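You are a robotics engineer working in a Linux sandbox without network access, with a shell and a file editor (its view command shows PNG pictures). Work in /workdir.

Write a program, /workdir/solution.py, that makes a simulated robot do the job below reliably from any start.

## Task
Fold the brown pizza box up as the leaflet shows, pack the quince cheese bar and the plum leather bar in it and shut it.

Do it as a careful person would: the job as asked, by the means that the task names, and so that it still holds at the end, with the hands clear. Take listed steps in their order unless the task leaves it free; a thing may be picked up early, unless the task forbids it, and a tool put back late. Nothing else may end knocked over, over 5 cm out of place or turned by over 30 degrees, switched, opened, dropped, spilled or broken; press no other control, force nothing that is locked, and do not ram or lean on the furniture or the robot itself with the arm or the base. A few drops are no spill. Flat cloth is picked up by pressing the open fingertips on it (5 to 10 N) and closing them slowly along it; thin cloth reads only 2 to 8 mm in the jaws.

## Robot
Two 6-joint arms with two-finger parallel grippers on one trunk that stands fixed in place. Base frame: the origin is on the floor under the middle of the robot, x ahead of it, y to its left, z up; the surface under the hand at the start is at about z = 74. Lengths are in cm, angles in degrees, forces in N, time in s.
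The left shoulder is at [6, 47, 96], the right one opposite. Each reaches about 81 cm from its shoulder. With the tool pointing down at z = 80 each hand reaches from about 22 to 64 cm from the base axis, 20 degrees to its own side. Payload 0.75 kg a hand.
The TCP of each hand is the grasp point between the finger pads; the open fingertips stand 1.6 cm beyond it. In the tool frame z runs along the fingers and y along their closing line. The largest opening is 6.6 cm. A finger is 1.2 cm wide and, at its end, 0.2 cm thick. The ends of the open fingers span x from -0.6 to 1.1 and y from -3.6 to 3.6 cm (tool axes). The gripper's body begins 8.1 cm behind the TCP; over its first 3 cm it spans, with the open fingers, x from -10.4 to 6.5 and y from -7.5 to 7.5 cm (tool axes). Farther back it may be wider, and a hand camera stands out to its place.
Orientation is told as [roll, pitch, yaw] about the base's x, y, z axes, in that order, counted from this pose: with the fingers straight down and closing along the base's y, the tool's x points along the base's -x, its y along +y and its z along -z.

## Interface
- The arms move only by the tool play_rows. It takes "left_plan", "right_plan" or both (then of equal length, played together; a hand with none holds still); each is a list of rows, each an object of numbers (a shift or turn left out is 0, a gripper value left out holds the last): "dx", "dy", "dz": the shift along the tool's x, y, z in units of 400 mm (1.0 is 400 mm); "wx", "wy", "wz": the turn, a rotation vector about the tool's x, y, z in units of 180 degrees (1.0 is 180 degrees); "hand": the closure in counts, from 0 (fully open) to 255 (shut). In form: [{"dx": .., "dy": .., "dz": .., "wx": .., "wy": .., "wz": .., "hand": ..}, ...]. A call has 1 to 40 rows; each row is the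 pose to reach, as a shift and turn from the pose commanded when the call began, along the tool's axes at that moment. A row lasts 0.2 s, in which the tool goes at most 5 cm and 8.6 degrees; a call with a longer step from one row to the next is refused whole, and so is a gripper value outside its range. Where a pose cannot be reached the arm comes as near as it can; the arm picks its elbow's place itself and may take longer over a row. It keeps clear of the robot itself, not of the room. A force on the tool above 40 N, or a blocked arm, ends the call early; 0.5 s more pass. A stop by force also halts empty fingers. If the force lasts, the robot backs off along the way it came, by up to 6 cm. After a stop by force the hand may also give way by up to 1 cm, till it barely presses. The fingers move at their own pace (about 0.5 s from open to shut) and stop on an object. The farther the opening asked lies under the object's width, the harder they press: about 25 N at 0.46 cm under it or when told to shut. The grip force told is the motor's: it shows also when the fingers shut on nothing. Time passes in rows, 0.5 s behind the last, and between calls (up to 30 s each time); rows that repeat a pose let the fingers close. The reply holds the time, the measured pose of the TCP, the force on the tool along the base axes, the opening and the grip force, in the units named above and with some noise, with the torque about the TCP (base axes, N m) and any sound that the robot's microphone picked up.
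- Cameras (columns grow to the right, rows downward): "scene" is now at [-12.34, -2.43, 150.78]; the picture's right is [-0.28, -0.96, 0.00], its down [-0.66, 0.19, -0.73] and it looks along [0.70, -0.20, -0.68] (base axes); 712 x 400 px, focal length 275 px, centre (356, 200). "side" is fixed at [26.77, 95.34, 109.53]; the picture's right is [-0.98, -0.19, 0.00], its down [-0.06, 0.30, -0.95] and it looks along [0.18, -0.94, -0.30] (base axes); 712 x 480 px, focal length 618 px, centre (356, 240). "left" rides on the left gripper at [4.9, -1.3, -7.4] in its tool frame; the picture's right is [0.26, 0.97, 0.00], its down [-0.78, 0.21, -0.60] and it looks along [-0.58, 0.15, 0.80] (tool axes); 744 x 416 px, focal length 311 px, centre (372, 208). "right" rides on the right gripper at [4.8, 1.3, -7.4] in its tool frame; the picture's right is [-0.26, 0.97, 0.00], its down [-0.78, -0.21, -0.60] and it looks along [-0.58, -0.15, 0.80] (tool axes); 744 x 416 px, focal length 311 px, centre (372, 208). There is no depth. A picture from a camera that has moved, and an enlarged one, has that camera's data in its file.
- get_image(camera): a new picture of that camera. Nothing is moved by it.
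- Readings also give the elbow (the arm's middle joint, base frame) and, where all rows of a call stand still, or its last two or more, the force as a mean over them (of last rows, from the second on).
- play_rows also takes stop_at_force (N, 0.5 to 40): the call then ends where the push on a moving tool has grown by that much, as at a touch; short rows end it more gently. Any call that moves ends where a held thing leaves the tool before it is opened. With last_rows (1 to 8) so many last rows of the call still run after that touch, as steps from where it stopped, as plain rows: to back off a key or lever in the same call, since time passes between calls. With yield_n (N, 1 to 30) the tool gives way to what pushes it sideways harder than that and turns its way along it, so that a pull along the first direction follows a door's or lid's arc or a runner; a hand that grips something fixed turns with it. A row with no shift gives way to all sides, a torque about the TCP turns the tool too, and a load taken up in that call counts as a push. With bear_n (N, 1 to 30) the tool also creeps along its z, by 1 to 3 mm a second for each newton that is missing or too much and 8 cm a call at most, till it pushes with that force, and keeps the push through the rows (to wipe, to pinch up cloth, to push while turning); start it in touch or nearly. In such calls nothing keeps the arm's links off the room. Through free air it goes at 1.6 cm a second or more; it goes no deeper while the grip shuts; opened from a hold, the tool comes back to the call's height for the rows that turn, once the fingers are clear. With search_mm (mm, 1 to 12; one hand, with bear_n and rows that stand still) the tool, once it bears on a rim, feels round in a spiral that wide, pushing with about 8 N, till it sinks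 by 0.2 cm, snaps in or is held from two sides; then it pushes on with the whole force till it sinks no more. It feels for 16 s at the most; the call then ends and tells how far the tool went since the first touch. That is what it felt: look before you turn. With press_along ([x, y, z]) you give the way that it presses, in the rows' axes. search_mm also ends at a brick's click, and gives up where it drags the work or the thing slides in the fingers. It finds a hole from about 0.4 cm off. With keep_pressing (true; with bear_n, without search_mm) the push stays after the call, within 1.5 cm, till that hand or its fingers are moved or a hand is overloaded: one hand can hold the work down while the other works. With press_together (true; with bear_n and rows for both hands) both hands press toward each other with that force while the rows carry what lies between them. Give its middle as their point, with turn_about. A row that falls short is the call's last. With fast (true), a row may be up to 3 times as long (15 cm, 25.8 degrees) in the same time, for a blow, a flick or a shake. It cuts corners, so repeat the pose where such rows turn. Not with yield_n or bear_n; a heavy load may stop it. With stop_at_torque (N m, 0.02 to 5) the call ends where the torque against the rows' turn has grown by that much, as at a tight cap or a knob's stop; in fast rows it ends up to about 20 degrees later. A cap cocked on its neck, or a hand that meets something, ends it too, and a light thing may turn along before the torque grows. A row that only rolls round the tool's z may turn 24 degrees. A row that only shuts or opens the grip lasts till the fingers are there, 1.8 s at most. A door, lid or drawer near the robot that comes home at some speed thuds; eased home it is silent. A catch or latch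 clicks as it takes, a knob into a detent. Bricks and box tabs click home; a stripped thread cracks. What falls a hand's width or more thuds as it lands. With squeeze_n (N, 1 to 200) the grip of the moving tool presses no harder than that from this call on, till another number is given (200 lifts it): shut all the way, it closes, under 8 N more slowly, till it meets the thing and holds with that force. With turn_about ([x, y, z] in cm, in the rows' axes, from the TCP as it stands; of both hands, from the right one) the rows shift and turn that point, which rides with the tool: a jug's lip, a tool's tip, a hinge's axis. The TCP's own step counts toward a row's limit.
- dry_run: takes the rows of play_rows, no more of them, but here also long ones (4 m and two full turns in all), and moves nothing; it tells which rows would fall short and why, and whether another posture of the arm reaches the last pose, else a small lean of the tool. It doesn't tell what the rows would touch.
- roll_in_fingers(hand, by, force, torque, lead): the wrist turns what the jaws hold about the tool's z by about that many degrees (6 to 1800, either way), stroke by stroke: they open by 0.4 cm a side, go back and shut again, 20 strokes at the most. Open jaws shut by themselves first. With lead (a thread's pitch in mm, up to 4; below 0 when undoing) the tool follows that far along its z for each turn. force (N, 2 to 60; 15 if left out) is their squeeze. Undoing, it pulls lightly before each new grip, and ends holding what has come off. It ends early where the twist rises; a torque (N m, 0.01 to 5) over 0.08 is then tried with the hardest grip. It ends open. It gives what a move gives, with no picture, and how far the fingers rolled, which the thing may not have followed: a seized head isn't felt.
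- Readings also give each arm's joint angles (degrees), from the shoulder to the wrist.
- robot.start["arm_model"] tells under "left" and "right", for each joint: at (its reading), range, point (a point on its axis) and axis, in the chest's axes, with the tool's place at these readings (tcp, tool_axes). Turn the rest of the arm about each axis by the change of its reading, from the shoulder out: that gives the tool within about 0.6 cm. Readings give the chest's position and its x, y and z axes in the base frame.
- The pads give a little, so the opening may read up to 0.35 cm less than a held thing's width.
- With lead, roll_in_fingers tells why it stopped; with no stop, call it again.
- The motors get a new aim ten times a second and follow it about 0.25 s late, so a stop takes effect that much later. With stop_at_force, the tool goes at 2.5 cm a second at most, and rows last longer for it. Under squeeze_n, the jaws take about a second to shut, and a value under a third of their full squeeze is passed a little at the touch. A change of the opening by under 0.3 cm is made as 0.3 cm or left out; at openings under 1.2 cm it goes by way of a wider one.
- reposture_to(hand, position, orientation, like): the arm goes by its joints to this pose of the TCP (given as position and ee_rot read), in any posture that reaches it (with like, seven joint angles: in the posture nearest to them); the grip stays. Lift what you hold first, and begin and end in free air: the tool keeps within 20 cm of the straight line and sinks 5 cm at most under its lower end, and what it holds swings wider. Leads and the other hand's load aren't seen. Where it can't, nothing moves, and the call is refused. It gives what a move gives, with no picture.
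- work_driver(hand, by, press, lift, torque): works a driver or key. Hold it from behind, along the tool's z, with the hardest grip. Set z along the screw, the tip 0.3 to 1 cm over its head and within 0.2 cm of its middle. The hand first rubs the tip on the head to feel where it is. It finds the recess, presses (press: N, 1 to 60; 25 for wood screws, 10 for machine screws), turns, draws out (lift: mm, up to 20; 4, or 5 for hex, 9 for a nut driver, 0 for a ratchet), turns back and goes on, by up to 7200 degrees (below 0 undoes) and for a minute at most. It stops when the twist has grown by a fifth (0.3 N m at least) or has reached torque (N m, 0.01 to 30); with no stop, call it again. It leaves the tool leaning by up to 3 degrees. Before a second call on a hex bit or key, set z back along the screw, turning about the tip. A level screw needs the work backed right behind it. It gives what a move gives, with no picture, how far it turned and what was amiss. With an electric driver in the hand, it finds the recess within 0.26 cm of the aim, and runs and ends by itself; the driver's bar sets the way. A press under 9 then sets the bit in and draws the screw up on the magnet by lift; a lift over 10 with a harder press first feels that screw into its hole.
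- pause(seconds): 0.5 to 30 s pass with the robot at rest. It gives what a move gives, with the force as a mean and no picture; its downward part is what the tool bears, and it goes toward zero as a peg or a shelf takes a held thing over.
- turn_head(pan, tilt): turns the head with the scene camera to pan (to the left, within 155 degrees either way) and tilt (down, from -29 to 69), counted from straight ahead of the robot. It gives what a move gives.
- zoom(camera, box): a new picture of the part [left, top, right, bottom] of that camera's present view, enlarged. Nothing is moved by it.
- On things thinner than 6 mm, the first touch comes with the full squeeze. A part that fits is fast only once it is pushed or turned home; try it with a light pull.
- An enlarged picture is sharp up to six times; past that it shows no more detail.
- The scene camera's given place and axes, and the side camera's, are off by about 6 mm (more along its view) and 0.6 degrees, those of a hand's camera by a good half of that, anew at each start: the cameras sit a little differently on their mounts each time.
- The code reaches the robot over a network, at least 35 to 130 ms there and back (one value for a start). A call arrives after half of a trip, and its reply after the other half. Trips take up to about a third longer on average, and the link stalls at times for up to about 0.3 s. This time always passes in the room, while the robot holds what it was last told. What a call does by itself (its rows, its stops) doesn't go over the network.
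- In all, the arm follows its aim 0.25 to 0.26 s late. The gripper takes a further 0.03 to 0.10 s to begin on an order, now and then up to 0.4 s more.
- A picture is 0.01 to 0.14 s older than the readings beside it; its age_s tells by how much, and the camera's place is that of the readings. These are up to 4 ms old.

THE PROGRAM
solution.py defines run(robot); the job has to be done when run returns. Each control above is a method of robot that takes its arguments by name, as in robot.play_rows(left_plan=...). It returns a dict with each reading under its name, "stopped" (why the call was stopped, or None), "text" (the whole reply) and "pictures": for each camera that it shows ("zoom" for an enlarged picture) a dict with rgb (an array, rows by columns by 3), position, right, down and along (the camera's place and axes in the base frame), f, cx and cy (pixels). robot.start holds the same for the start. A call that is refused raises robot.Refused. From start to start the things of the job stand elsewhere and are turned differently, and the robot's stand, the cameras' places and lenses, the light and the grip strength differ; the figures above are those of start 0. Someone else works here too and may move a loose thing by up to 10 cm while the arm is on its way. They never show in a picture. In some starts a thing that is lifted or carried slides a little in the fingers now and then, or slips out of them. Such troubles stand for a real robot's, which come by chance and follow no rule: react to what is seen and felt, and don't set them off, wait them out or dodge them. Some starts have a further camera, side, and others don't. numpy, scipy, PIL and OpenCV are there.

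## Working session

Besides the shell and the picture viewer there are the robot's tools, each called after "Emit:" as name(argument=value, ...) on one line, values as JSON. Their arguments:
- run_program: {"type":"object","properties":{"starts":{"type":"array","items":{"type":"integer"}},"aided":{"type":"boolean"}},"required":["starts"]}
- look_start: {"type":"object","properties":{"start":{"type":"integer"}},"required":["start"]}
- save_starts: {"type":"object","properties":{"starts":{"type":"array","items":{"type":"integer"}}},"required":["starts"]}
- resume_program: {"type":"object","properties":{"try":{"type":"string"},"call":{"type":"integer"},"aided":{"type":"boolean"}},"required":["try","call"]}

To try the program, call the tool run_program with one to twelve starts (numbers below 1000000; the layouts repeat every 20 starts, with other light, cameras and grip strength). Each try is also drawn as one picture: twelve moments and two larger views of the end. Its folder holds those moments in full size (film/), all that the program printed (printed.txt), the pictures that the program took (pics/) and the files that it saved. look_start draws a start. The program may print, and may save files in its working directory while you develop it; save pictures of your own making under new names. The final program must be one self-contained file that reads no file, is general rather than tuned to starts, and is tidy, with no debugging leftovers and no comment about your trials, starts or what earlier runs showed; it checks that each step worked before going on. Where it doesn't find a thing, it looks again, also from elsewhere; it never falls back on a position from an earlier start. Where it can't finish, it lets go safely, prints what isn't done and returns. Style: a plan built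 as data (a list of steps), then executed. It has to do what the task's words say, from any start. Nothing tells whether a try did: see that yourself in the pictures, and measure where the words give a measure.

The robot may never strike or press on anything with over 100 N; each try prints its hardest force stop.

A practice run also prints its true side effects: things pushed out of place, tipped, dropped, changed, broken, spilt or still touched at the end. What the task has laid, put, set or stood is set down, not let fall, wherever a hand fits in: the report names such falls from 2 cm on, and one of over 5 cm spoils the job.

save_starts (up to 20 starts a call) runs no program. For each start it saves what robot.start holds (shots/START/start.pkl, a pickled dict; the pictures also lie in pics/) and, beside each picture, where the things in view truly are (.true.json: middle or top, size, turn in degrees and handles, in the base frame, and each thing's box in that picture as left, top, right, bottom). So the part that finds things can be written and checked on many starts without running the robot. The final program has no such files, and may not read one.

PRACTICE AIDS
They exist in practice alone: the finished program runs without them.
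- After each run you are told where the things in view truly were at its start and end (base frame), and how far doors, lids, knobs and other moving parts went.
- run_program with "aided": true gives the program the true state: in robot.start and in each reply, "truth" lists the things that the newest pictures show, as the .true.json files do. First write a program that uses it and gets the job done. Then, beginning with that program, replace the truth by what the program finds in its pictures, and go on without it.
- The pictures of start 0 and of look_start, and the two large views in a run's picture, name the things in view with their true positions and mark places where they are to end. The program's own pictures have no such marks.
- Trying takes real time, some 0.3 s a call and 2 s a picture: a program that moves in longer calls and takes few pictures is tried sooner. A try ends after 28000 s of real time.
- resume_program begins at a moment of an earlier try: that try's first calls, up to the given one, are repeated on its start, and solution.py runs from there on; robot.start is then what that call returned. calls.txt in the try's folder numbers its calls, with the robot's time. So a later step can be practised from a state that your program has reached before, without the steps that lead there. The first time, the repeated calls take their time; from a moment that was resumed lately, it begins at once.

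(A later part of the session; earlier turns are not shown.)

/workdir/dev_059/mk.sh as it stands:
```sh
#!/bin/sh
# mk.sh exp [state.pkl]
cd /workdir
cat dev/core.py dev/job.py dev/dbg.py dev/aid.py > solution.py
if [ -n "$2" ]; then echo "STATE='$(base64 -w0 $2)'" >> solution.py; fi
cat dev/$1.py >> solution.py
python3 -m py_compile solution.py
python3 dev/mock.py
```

```bash
cd /workdir; ls; ls dev; wc -l dev/core.py dev/see.py dev/job.py; cat dev/mk.sh
```

```text
__pycache__
dev
dev_059
pics
runs
shots
solution.py
start0
tmp
aid.py
an1.py
an2.py
an3.py
an4.py
an5.py
an6.py
an7.py
an8.py
core.py
dbg.py
draw.py
e1.py
e2.py
e3.py
e4.py
e5.py
ed.py
ev.py
feas.py
guard.py
guard2.py
job.py
kin.py
lay.py
ld.py
lib0.py
mk.sh
mock.py
mont.py
o.sh
o2.sh
plain.py
rect.py
see.py
t_bar.py
t_cl.py
t_grasp.py
t_hand.py
t_look.py
t_ov.py
t_seat.py
t_st.py
vis0.py
x1.py
x2.py
x3.py
x4.py
x5.py
x6.py
x7.py
x8.py
y1.py
y2.py
y3.py
  615 dev/core.py
  202 dev/see.py
  966 dev/job.py
 1783 total
#!/bin/sh
# mk.sh extra ["try:call try:call ..."] [python line]
cd /workdir
cat dev/core.py dev/see.py dev/job.py dev/dbg.py dev/$1.py > solution.py
if [ -n "$2" ]; then echo "STATES={}" >> solution.py
for s in $2; do d=runs/${s%:*}; n=${s#*:}; t=$(grep -m1 "^== \[$n\]" $d/out.txt | sed 's/.* t=\([0-9]*\).*/\1/')
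echo "STATES[$t]='$(base64 -w0 $d/state_$n.pkl)'" >> solution.py; done; fi
if [ -n "$3" ]; then echo "$3" >> solution.py; fi
python3 -m py_compile solution.py
```

```bash
cd /workdir; sed -n 1,520p dev/job.py
```

```text
# ---------------------------------------------------------------- moves on the card
WALL, TOP, INNER, EAR_WIDE = 5.82, 0.67, 5.56, 5.3
SIDE_AT, END_AT, EAR_AT = 8.15, 8.65, 8.32
JAWS = 2 * HALF_OPEN
TAPER, BACK = 0.088, 0.418
GUARD, GUARD_HIGH = 17.8, 83.0
BODY = np.array([(-10.8, 0, -12.6), (6.1, 0, -9.6), (1.1, 7.5, -9.7), (1.1, -7.5, -9.7), (-3.4, 7.5, -12.6), (-3.4, -7.5, -12.6)])
OPEN, SHUT = 0.0, 255.0
STEEP = 55  # from this angle on, a side is pushed over by its top edge
OVER_BAR, OVER_WALL = 3.4, 8.2
# front wall, wall top, inner wall, fingertip's place on the inner wall, tilt, other fingertip's gap, push forward and down
ROLL = np.array([(0, 0, 14, 4.3, 48, 9, 0, 0), (20, 8, 27, 4.0, 48, 9, 0, 0), (50, 9, 26, 3.2, 48, 4, 0, 0), (75, 8, 22, 2.2, 44, 3, 0, 0),
                 (90, 10, 22, 1.6, 38, 2, 0, 0), (90, 35, 24, 1.6, 34, 1.3, 0.5, 1), (90, 62, 24, 1.6, 30, 0.6, 0.5, 2), (90, 84, 22, 1.6, 26, 0.3, 0, 4),
                 (90, 90, 30, 1.6, 22, 0.2, 0, 5), (90, 90, 45, 1.7, 18, 0.1, 0, 4), (90, 90, 58, 2.2, 12, 0.1, 0, 3), (90, 88, 66, 4.0, 6, 0, 0, 2)])
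PARK = {"left": (vec(30, 38, 96), lean(-20, 0)), "right": (vec(30, -38, 96), lean(20, 0))}


def closure(width):
    return float(np.clip(255 * (1 - width / JAWS), 0, 255))


def tool(along, closing):
    """Tool axes from the way the fingers point and the line on which they close."""
    z = unit(along)
    y = unit(closing - z * (closing @ z))
    return np.stack([np.cross(y, z), y, z], 1)


def stroke_shape(length, start, goal, anchor, steepest):
    """Rows of (tilt, width, angle) for jaws that fold a flap while one fingertip stays inside its crease."""
    def corner(angle):
        return vec(-length * cosd(angle) - 0.15 * sind(angle) - anchor, length * sind(angle) - 0.15 * cosd(angle) - 0.15)

    height, rows = max(corner(start)[1], 0.0), []
    for angle in np.arange(start, goal + 1.9, 2.0):
        edge = corner(angle)
        share = min(height / np.linalg.norm(edge), 1)
        tilt = max(0.0, np.degrees(np.arctan2(edge[1], -edge[0]) - np.arcsin(share)))
        if tilt > steepest or share > 0.95:
            break
        out, up = vec(-cosd(tilt), sind(tilt)), vec(sind(tilt), cosd(tilt))
        normal = vec(-sind(angle), -cosd(angle))
        by_edge = edge @ out - TAPER * (edge @ up)
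        by_tip = (0.15 - vec(anchor, 0.15) @ normal) / max(out @ normal, 1e-3)
        rows.append((tilt, by_edge if angle - tilt < 85 else by_tip, angle))
    return np.array(rows)


def hull_of(way):
    """The outermost points of the gripper's body all along a way."""
    return np.concatenate([tip + BODY @ axes.T for tip, axes, *_ in way])


def guard_gaps(points):
    """How far points are ahead of the robot's own body."""
    return points[:, 0] + 0.4 * np.maximum(0, points[:, 2] - GUARD_HIGH) - GUARD


def bearing(force, lever=np.zeros(3)):
    """The push of a fingertip that bears down, at a lever from the middle of the jaws."""
    return np.r_[-Z * force, np.cross(lever, -Z * force) / 100]


def stroke_stages(crease, inward, slant, length, start, goal, anchor, steepest, force, first=0.0):
    """One fingertip pins the card inside a crease while the jaws tilt and close, so that the other brings the flap over."""
    axis, upright = np.cross(Z, inward), tool(rot(inward, slant) @ -Z, inward)
    pin = crease + inward * anchor + Z * (CARD + 0.5 * abs(sind(slant)))
    shape = stroke_shape(length, start, goal, anchor, steepest)

    def pose(tilt, width, grip, up=0.0):
        lever = rot(axis, tilt) @ inward * width / 2
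        return pin - lever + Z * up, rot(axis, tilt) @ upright, grip, bearing(0 if up else force, lever)

    bite = closure(shape[0, 1] - 0.6)
    fold = [pose(t, shape[0, 1], bite) for t in np.arange(first, 0, 0.5)]
    fold += [pose(t, w, closure(w - 0.6 * min(1, (goal - a) / 30))) for t, w, a in shape]
    back = [(t, w) for t, w, _ in shape[:2:-3]]
    back += [(back[-1][0], w) for w in np.r_[np.linspace(back[-1][1], JAWS, 3)[1:], JAWS]]
    leave = [pose(t, w, closure(before))[:3] + (bearing(force / 2),) for (_, before), (t, w) in zip(back, back[1:])]
    leave += [pose(back[-1][0], JAWS, OPEN, up) for up in (0.6, 7.0)]
    return ([pose(first, JAWS, OPEN, 0.7)], [pose(first, JAWS, OPEN, 0.3), pose(first, JAWS, OPEN, 0.05), pose(first, JAWS, OPEN)],
            [pose(first, shape[0, 1], bite)] * 4, fold + fold[-1:] * 2, leave)


def prise_stages(crease, inward, slant, tilt, goal=58):
    """Jaws take an ear by its edges, the inner fingertip in the slit beside it, and turn it up with its side."""
    axis, upright, low = np.cross(Z, inward), tool(rot(inward, slant) @ -Z, inward), Z * 0.5 * abs(sind(slant))
    bite = closure(EAR_WIDE - 0.7)

    def landing(high, grip, force=0.0):
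        return crease - inward * 2.85 + low + Z * high, rot(axis, tilt) @ upright, grip, bearing(force)

    def turned(angle, grip, force, up=0.0):
        swing = rot(axis, angle)
        middle = crease + Z * CARD / 2 + swing @ (low - inward * (3.5 if grip == OPEN else 2.95) + Z * (up - CARD / 2))
        return middle, swing @ upright, grip, bearing(force, swing @ inward * min(2.6, angle / 4))

    return ([landing(1.0, OPEN)], [landing(0.4, OPEN), landing(0.15, OPEN), landing(0.15, OPEN, 7)], [landing(0.15, bite, 7)] * 6,
            [turned(a, bite, 8) for a in np.r_[0:goal:1.2, goal, goal]] + [turned(a, bite, 4) for a in np.arange(goal, 27, -3.0)],
            [turned(28, OPEN, 0)] * 3 + [turned(25, OPEN, 0, up) for up in (0.3, 0.6, 1.0, 2.0, 4.0, 6.0)])


def edge_of(inward, angle):
    """Where the outer corner of a wall's top edge is, seen from the table under its crease."""
    return Z * CARD / 2 + (WALL * sind(angle) - CARD / 2 * cosd(angle)) * Z - (WALL * cosd(angle) + CARD / 2 * sind(angle)) * inward


def cam_pose(crease, inward, slant, angle, force=0.0, up=0.0):
    """Shut fingers, tilting inward, whose back bears on the top edge of a wall."""
    swing = rot(np.cross(Z, inward), np.interp(angle, (58, 125, 145), (0, 37, 49 - 0.3 * slant)))
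    axes, deep = swing @ tool(rot(inward, slant) @ -Z, inward), np.interp(angle, (60, 105, 130), (3.0, 2.4, 3.0))
    lever = swing @ inward * (0.17 + BACK * deep) - axes[:, 2] * deep
    push = force * rot(np.cross(Z, inward), np.interp(angle, (95, 140), (0, 75))) @ inward
    return crease + edge_of(inward, angle) - lever + Z * up, axes, SHUT, np.r_[push, np.cross(lever, push) / 100]


def clamp_stages(corner, along, inward):
    """Jaws lay a folded ear flat against its side: one fingertip pushes it round, the other backs the side from outside."""
    axes = tool(along * 0.4 - Z, inward)

    def pose(far, inner, outer, up=0.0):
        return corner + along * far + inward * (inner - outer) / 2 + Z * up, axes, closure(inner + outer)

    shut = [pose(2.9, 3.0, 0.6), pose(3.0, 2.4, 0.4), pose(3.1, 1.6, 0.3), pose(3.2, 0.9, 0.2), pose(3.2, 0.45, 0.15)]
    return ([pose(-3.0, 3.2, 1.2, 3.0)], [pose(-3.0, 3.2, 1.2), pose(2.7, 3.2, 1.2), pose(2.7, 3.2, 1.2)],
            shut + [shut[-1][:2] + (SHUT,)] * 4, [pose(3.0, inner, 0.2) for inner in (0.9, 1.6, 2.4, 3.2, 3.2)] + [pose(0.0, 3.2, 0.2), pose(-1.5, 3.2, 0.2), pose(-1.5, 3.2, 0.2, 3.0)])


def twist_stages(crease, axis, flat, start):
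    """Jaws pinch a standing ear from above and turn it about its crease."""
    def pose(angle, grip, up=0.0):
        out = rot(axis, angle) @ flat
        return crease + out * 3.7 + Z * up, tool(-Z, np.cross(axis, out)), grip

    ajar = closure(2.5)
    return ([pose(start, OPEN, 3)], [pose(start, OPEN)] + [pose(start, SHUT)] * 4,
            [pose(a, SHUT) for a in np.r_[start:150:5, 150, 150]],
            [pose(a, SHUT) for a in range(150, 89, -7)] + [pose(90, ajar)] * 3 + [pose(90, ajar, 3.5)])


def carry_stages(source, target, tilt, cant, clear):
    """Jaws take a bar by its long sides and set it down elsewhere; places are (x, y, yaw, height of what it lies on)."""
    def pose(place, high, grip):
        return vec(place[0], place[1], TABLE + high), rot(Z, place[2]) @ rot(X, cant) @ lean(0, tilt), grip

    low, ajar, far = 0.35 + 0.5 * sind(tilt) + 2.3 * abs(sind(cant)), closure(BAR_WIDE + 0.9), np.linalg.norm((target - source)[:2])
    before = source + np.r_[(target - source)[:2], wrap(target[2] - source[2]), 0] * max(0, 1 - 18 / max(far, 1))
    level = OVER_BAR if far > 18 else clear
    return ([pose(source, 10, OPEN), pose(source, max(clear, 5), OPEN)], [pose(source, source[3] + low, OPEN)] + [pose(source, source[3] + low, SHUT)] * 6,
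            [pose(source, level, SHUT), pose(before, level, SHUT)], [pose(before, clear, SHUT), pose(target, clear, SHUT)],
            [pose(target, target[3] + low - 0.15, SHUT)] * 2, [pose(target, target[3] + low + 0.1, grip) for grip in (SHUT, ajar, ajar, ajar)] + [pose(target, 10, ajar)])


def nudge_stages(source, slide, axes):
    """Fingertips rest lightly on a bar and slide it."""
    top, ajar, force = np.r_[source[:2], TABLE + BAR_HIGH + 0.3], closure(2.5), bearing(4)
    return ([(top + Z, axes, ajar)], [(top, axes, ajar), (top, axes, ajar, force)],
            [(top + slide, axes, ajar, force)], [(top + slide + Z * up, axes, ajar) for up in (0.3, 2, 7)])


# ---------------------------------------------------------------- the job
# Where the box has to lie (x, y, yaw) for the arms to reach each fold, and how far off it may be.
STATIONS = {"far side": (vec(32.5, 2, 4), vec(2.6, 3, 4)), "far side, over": (vec(33, 2, 4), vec(1.8, 3, 4)),
            "near side": (vec(38.7, -4.6, 8), vec(1.9, 2.6, 4)), "near side, over": (vec(39.2, -5.4, 7), vec(1.3, 2.2, 5)),
            "ears": (vec(35, 1, 0), vec(1.8, 3, 3.5)), "walls": (vec(35, 1, 0), vec(3, 4, 4.5)),
            "near wing": (vec(38, -14.5, -4), vec(2, 2.5, 4)), "lid": (vec(35.5, -12, 6.5), vec(2, 3, 3.5))}
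WORK_AREA = np.array([(15, -29), (52.5, -29), (52.5, 60), (15, 60)])
ROLL_LANE = np.array([(27, -40), (43.5, -40), (43.5, 0), (27, 0)])
HANDY = vec(42, -32)
OTHER = {"left": "right", "right": "left"}
SEATS = {QUINCE: 2.8, PLUM: -2.8}


class Job:
    """What is known of the box and the bars, and the moves that fold and pack them."""

    def __init__(self, robot):
        self.hands = Hands(robot)
        self.pose, self.bars = None, {}
        self.angles, self.last_seen = dict.fromkeys(PANELS, 0.0), dict.fromkeys(PANELS, 0.0)
        self.scene, self.scene_error, self.table, self.room = None, np.zeros(6), None, None
        self.unsure, self.goes = set(), Counter()
        self.calibrated = self.locked = self.raised = self.troubled = False

    def at(self, u, v, z=0.0):
        origin, axes = frame(self.pose)
        return origin + axes @ vec(u, v, z)

    def way(self, u, v, z=0.0):
        return rot(Z, self.pose[2]) @ vec(u, v, z)

    def expect(self, angles):
        """Notes the angles at which a move should leave some panels; the next look measures them anew."""
        self.angles.update(angles)
        self.unsure.update(angles)

    def earlier(self, what):
        """How often this was tried before."""
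        self.goes[what] += 1
        return self.goes[what] - 1

    # ------------------------------------------------------------ getting about
    def ease(self, name, stages):
        """How far the arm stays from its joints' limits, a straight wrist, the robot's body and what stands on the table."""
        arm, way = self.hands.arms[name], [pose for stage in stages for pose in stage]
        joints = [arm.inverse(tip - axes @ TIP, axes) for tip, axes, *_ in way]
        if any(q is None for q in joints) or np.abs(np.diff(joints, axis=0)).max(initial=0) > 120:
            return -99
        body = hull_of(way)
        tcp, axes = arm.forward(arm.motors_for(joints[guard_gaps(body).argmin() // len(BODY)]))
        own = min(10 * guard_gaps(hull_of([(tcp + axes @ TIP, axes)])).min(),
                  *(min(margin(q), q[4] + 0.01 * (180 - abs(q[5]))) for q in joints))
        return own - 60 if own < 4 else min(own, 5 * on_map(self.room, body - 0.2 * (body[:, 2:] - TABLE) * X).min())

    def either(self, name, stages):
        """The stages with the hand one way round or the other, whichever is easier."""
        turned = [[(tip, axes @ rot(Z, 180), *rest) for tip, axes, *rest in stage] for stage in stages]
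        return max(stages, turned, key=lambda s: self.ease(name, s))

    def travel(self, clear=9.0, **goals):
        """Takes hands up, across and down to poses (tip, axes, closure)."""
        h, top = self.hands, TABLE + clear
        low = {name: h.straight(name, [(h.goal(name)[0] * (1, 1, 0) + Z * top, None, None)])
               for name in goals if h.goal(name)[0][2] < top - 0.5}
        if low:
            h.play(low)
        for name in goals:
            if h.arms[name].lost:
                h.reposture(name, *h.goal(name))
        h.swing(**{name: (tip + Z * max(0, top - tip[2]), axes, grip) for name, (tip, axes, grip, *_) in goals.items()})
        low = {name: h.straight(name, [goal], pace=2.5) for name, goal in goals.items() if goal[0][2] < top}
        if low:
            h.play(low)

    def approach(self, name, stages, within=0.08, held=False):
        """Takes a hand to the first of the stages, the easier way round, and gives the others."""
        above, *rest = self.either(name, stages)
        self.travel(**{name: above[0]})
        self.hands.settle(name, within=within)
        if not held:
            self.confirm()
        return rest

    def park(self, *names):
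        away = [name for name in names or PARK if np.linalg.norm(self.hands.goal(name)[0] - PARK[name][0]) > 1]
        if away:
            self.travel(**{name: PARK[name] + (OPEN,) for name in away})

    def back_off(self):
        """After a mishap: opens the jaws where they are and draws the hands out along their fingers."""
        h, self.troubled = self.hands, True
        for name in sorted(h.arms, key=lambda name: h.arms[name].push.any()):
            tip, axes = h.tip(name)
            ajar = closure(h.opening(name) + 1.5)
            if tip[2] < TABLE + 15:
                with suppress(Failed, h.robot.Refused):
                    h.move(name, *[(tip, axes, ajar)] * 3, (tip - axes[:, 2] * 4 + Z, axes, ajar), pace=1.0)

    # ------------------------------------------------------------ looking
    def zoom(self, points, border):
        """An enlarged picture from the head that holds these points."""
        around = (points[:, None] + border * np.array([X, -X, Y, -Y])).reshape(-1, 3)
        pixels, size = project(self.scene, around), vec(*self.scene["rgb"].shape[1::-1])
        half = size * min(0.5, (np.ptp(pixels, axis=0) / size).max() / 2)
        middle = np.clip((pixels.min(0) + pixels.max(0)) / 2, half, size - half)
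        reply = self.hands.call("zoom", camera="scene", box=np.r_[middle - half, middle + half].astype(int).tolist())
        return shifted(reply["pictures"]["zoom"], self.scene_error)

    def zoom_on_box(self, border=3.0):
        return self.zoom(np.concatenate(panel_outlines(self.pose, self.angles) + panel_outlines(self.pose, {})), border)

    def look(self):
        """Measures the box's pose and folds; where they don't fit the picture, it looks wider and doubts every fold."""
        for border, swing in ((3, 14), (3, 6), (14, 45), (3, 6), (3, 6)):
            view, before = self.zoom_on_box(border), self.pose
            note_look(self, view)
            guesses = [self.angles, self.last_seen] if self.troubled else [self.angles]
            self.pose, angles, misfit = measure_box(view, self.pose, guesses, self.unsure, range(-swing, swing + 1, 2))
            note_seen(self, angles, misfit)
            if border < 10 and misfit < 0.02 and apart(self.pose, before) < 3:
                self.angles, self.last_seen, self.unsure = angles, dict(angles), set()
                return
            if border > 10:
                self.unsure.update(part for part in PANELS if part.split()[-1] in RANGES)
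        raise Failed("the box does not look as it should")

    def confirm(self):
        """Makes sure that the box still lies where a hand is about to touch it."""
        view = self.zoom_on_box()
        here, _, stayed = fit_box(view, self.pose, self.angles, (4, 3))
        there, _, moved = fit_box(view, Evidence(view).locate(self.pose, self.angles, range(-15, 16, 3)), self.angles, (10, 5, 3))
        note_confirm(self, view, here, stayed, there, moved)
        if moved > max(40, 1.15 * stayed + 10) and apart(there, self.pose) > 1.2:
            raise Failed("the box has been moved")

    def find_box(self):
        h = self.hands
        for name in PARK:
            h.reposture(name, *PARK[name])
        for pan, tilt in ((8, 56), (8, 45), (35, 50), (-20, 50)):
            h.call("turn_head", pan=pan, tilt=tilt)
            self.scene = h.picture("scene")
            self.pose, score = search_blank(self.scene)
            if score > 0.4:
                return self.survey()
        raise Failed("no flat box is in sight")

    def survey(self):
        """Finds the bars and maps the table around them and the box."""
        view = self.find_bars()
        known = [oblong(place, BAR_LONG + 1, BAR_WIDE + 1) for place in self.bars.values() if place is not None]
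        self.table, self.room = map_table(view, known + panel_outlines(self.pose, self.angles))

    def find_bars(self):
        view = shifted(self.hands.picture("scene"), self.scene_error)
        for name in BAR_HUES:
            place, score = search_bar(view, name, vec(45, -10), 36, 0.4)
            self.bars[name] = place if score > 0.3 else None
            note_bar(self, name, place, score)
        return view

    def bar(self, name):
        """Where a bar lies; if the head does not see it, the right hand's camera looks from above."""
        for x, y in product((36, 50, 27), (-12, -30)):
            if self.bars[name] is None:
                over = self.either("right", [[(vec(x, y, TABLE + 18), lean(60, 15), OPEN)]])
                if self.ease("right", over) > 5:
                    self.travel(clear=18, right=over[0][0])
                    place, score = search_bar(self.hands.picture("right"), name, vec(x, y), 20, 0.3)
                    self.bars[name] = place if score > 0.4 else None
        if self.bars[name] is None:
            raise Failed(f"the {name} is not in sight")
        return self.bars[name]

    def viewpoints(self, name, count):
        """Poses from which a hand's camera sees much of the blank, with the joints set as differently as the work will set them."""
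        arm, chance, poses = self.hands.arms[name], np.random.default_rng(self.earlier("viewpoints")), []
        rim = rim_points(placements(self.pose, {}), silhouette(self.scene, placements(self.pose, {}))[0])
        for k in range(8000):
            tip = vec(chance.uniform(24, 50), chance.uniform(-20, 20) + self.pose[1] / 2 - 6 * arm.side, TABLE + chance.uniform(6, 11))
            axes = lean(arm.side * chance.uniform(30, 100), chance.uniform(0, 45), chance.uniform(-100, 100))
            view, body = mounted(arm.mount, tip - axes @ TIP, axes), hull_of([(tip, axes)])
            seen = in_view(view, rim, 30) & (np.linalg.norm(rim - view["position"], axis=1) < 32)
            if seen.mean() > 0.4 - k / 40000 and body[:, 0].min() > 22 and body[:, 2].min() > TABLE + 5:
                if self.ease(name, [[(tip, axes)]]) > 16 and on_map(self.room, tip[None])[0] > 8:
                    poses.append((tip, axes, OPEN))
            if len(poses) == count:
                return sorted(poses, key=lambda pose: arm.motors_at(*pose[:2])[5])
        raise Failed(f"the {name} hand cannot look at the box")

    def calibrate(self):
        """Measures the arms' joint errors and the cameras' places against the flat blank."""
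        h, sights, mounts = self.hands, [], {}
        self.park()
        self.scene_error = np.zeros(6)
        self.pose = search_blank(h.picture("scene"))[0]
        self.pose = self.pose + fit_outline(self.zoom_on_box(), self.pose, {}, [0.6] * 6, (3, 3, 5), (25, 15, 8, 4, 4))[0][6:]
        self.align_scene()
        for name, arm in h.arms.items():
            pictures = []
            for pose in self.viewpoints(name, 10):
                h.swing(**{name: pose})
                view = h.picture(name)
                pictures.append(view)
                x, info, count = fit_outline(view, self.pose, {}, (2, 2, 2, 5, 5, 5), [1e-3] * 3, (60, 60, 40, 40, 25, 15, 8, 5, 4, 4))
                spread = np.linalg.inv(info[:6, :6]) + np.diag([0.05] * 3 + [0.1] * 3) ** 2
                note_sight(self, name, x, count, spread)
                if count > 60:
                    sights.append((name, h.motors(name), shifted(view, x), np.linalg.cholesky(np.linalg.inv(spread)).T))
            mounts[name] = fit_mount(arm.mount, pictures)
            self.park(name)
            self.confirm()
        self.pose, misses = fit_arms(h.arms, sights, mounts, self.pose)
        note_fit(self, sights, mounts, misses)
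        agreed = Counter(sight[0] for sight, miss in zip(sights, misses) if np.linalg.norm(miss[:3]) < 0.5)
        if min(agreed[name] for name in h.arms) < 6:
            raise Failed("the hands' pictures do not agree")
        self.align_scene()
        self.survey()
        self.calibrated = True

    def align_scene(self):
        """Corrects the head camera's place so that it shows the flat blank at its pose."""
        self.scene_error = np.zeros(6)
        self.scene_error = fit_outline(self.zoom_on_box(), self.pose, {}, [0.8] * 6, [1e-3] * 3, (25, 15, 8, 4, 4))[0][:6]

    # ------------------------------------------------------------ holding and shifting the box
    def pad(self, name, u, v, pose=None, tilt=30):
        """The pose of open fingers that rest on the flat card."""
        pose = self.pose if pose is None else pose
        origin, axes = frame(pose)
        return origin + axes @ vec(u, v, CARD + 0.5 * sind(tilt)), lean(pose[2] + 90 * self.hands.arms[name].side, tilt)

    def hold(self, force, **pads):
        h = self.hands
        self.travel(**{name: (tip + Z * 1.2, axes, OPEN) for name, (tip, axes) in pads.items()})
        h.settle(*pads, within=0.15, rounds=2)
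        self.confirm()
        h.play({name: h.straight(name, [(tip, axes, OPEN), (tip, axes, OPEN, bearing(force))], pace=0.5)
                for name, (tip, axes) in pads.items()})

    def steady(self, name, force=12.0):
        """Holds the blank down at that hand's end."""
        self.hold(force, **{name: self.pad(name, 0, 18 if name == "left" else -16)})

    def lift(self, *names):
        h = self.hands
        h.play({name: h.straight(name, [(h.tip(name)[0] + Z * up, None, None) for up in (0.3, 3.0)]) for name in names})

    def drag(self, target):
        """Slides the blank under both hands' fingertips."""
        h, start, force = self.hands, self.pose, 6.0
        target = start + (target - start) * min(1.0, 40 / (abs(target[2] - start[2]) + 1e-6))
        choices = {"left": [(0, 18), (4, 18), (0, 12), (4, 12), (4, 25), (-4, 12), (8, 12)],
                   "right": [(0, -12), (4, -12), (0, -17), (4, -17), (0, -6), (4, -6), (-4, -12), (-4, -17), (8, -6)]}
        if self.angles["front wall"] > 25:
            choices = {"left": [(0, 2), (0, 12)]}

        def ease(name, spot):
            pads = [self.pad(name, *spot, pose) for pose in (start, target)]
            return min(15, self.ease(name, [pads, [(tip + Z * 9, axes) for tip, axes in pads]]))

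        spots = {name: max(spots, key=lambda spot: ease(name, spot)) for name, spots in choices.items()}
        spots = {name: spot for name, spot in spots.items() if ease(name, spot) > 3}
        if not spots:
            raise Failed("the box is out of reach")
        ways = {name: [self.pad(name, *spot)] for name, spot in spots.items()}
        self.hold(force, **{name: way[0] for name, way in ways.items()})
        n = int(max(np.linalg.norm((target - start)[:2]), abs(target[2] - start[2]) / 3) / 0.7) + 1
        for t in np.arange(1, n + 1) / n:
            for name, way in ways.items():
                tip, axes = self.pad(name, *spots[name], start + (target - start) * t)
                way.append((tip, axes, OPEN, bearing(force) + np.r_[unit(tip - way[-1][0]) * force * 0.5, 0, 0, 0]))
        self.pose = target
        h.play({name: h.straight(name, way[1:] + way[-1:]) for name, way in ways.items()})
        show(h, "dragged", *spots)
        self.lift(*spots)

    def on_front(self, width=0.0, lean_out=0.0, force=0.0, pitch=0.0, up=0.0):
        """The right hand's pose astride the rolled front wall, with the box pitched about its front edge."""
        swing, flip = rot(self.way(1, 0), pitch), np.sign(self.hands.goal("right")[1][:, 1] @ self.way(0, 1))
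        tip = self.at(0, -END_AT, up) + swing @ self.way(0, 0.33, 2.2)
        return tip, swing @ rot(self.way(1, 0), lean_out) @ tool(-Z, self.way(0, flip)), closure(width), bearing(force)

    def take_front(self):
        h, tip = self.hands, self.at(0, 0.33 - END_AT, 2.2)
        down, = self.approach("right", [[(tip + Z * up, tool(-Z, self.way(0, 1)), closure(3.5))] for up in (6, 0)], 0.15)
        h.move("right", *down, *[self.on_front()] * 4, pace=2, squeeze_n=200)
        show(h, "taken", "right")
        if not 0.6 < h.opening("right") < 1.3:
            raise Failed("the front wall is not between the fingers")

    def leave_front(self, up=7.0):
        self.hands.move("right", *[self.on_front(3.0)] * 3, self.on_front(3.0, up=up))

    def shift(self, target):
        """Takes the box by its front wall and slides it."""
        self.take_front()
        start, way = self.pose, []
        n = int(max(np.linalg.norm((target - start)[:2]), abs(target[2] - start[2]) / 2.5) / 1.2) + 2
        for t in np.arange(n + 1) / n:
            self.pose = start + (target - start) * t
            way.append(self.on_front(pitch=3, up=0.5))
        self.hands.move("right", *way, *[self.on_front(force=3)] * 2, spin=2.5)
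        self.leave_front()

    def bring(self, station):
        """Moves the box to a station unless it lies there; after a mishap, nearer to the station's middle."""
        (target, leeway), share = STATIONS[station], 0.4 if self.troubled else 1.0
        self.troubled = False
        for _ in range(5):
            if (np.abs(self.pose - target) < leeway * share).all():
                return
            (self.shift if self.locked else self.drag)(target)
            self.park()
            self.look()
            share = 1.0
        raise Failed("the box does not follow the hands")

    # ------------------------------------------------------------ the sides and their ears
    def stroke(self, name, stages, squeeze):
        h = self.hands
        press, bite, fold, leave = self.approach(name, stages)
        h.move(name, *press, pace=0.3)
        h.move(name, *bite, squeeze_n=squeeze)
        show(h, "bite", name)
        h.move(name, *fold, spin=3)
        show(h, "fold", name)
        h.move(name, *leave, jolts=1)

    def prise(self, name, crease, inward, slant):
        h = self.hands
        for _ in range(3):
            tilt = (-1.5, -2.4, -0.7)[self.earlier((name, "prise")) % 3]
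            press, bite, fold, leave = self.approach(name, prise_stages(crease, inward, slant, tilt))
            h.move(name, *press, pace=0.3)
            h.move(name, *bite, squeeze_n=20)
            show(h, "bite", name)
            if h.opening(name) > EAR_WIDE - 0.23:
                try:
                    return h.move(name, *fold, spin=3, jolts=2)
                finally:
                    show(h, "fold", name)
                    h.move(name, *leave, jolts=1)
            h.move(name, press[1], press[1], press[0])

    def crush(self, name, crease, inward, slant, start, goal):
        """Takes a side so far over that it springs back to upright."""
        h, flip = self.hands, np.eye(3)

        def pose(angle, force=0.0, up=0.0):
            tip, axes, *rest = cam_pose(crease, inward, slant, angle, force, up)
            return tip, axes @ flip, *rest

        def reached():
            tip, axes = h.tip(name)
            normal = unit(axes[:, 1] * np.sign(axes[:, 1] @ inward) + BACK * axes[:, 2])
            return min(range(100, 175), key=lambda a: abs((crease + edge_of(inward, a) - tip) @ normal - 0.16))
```

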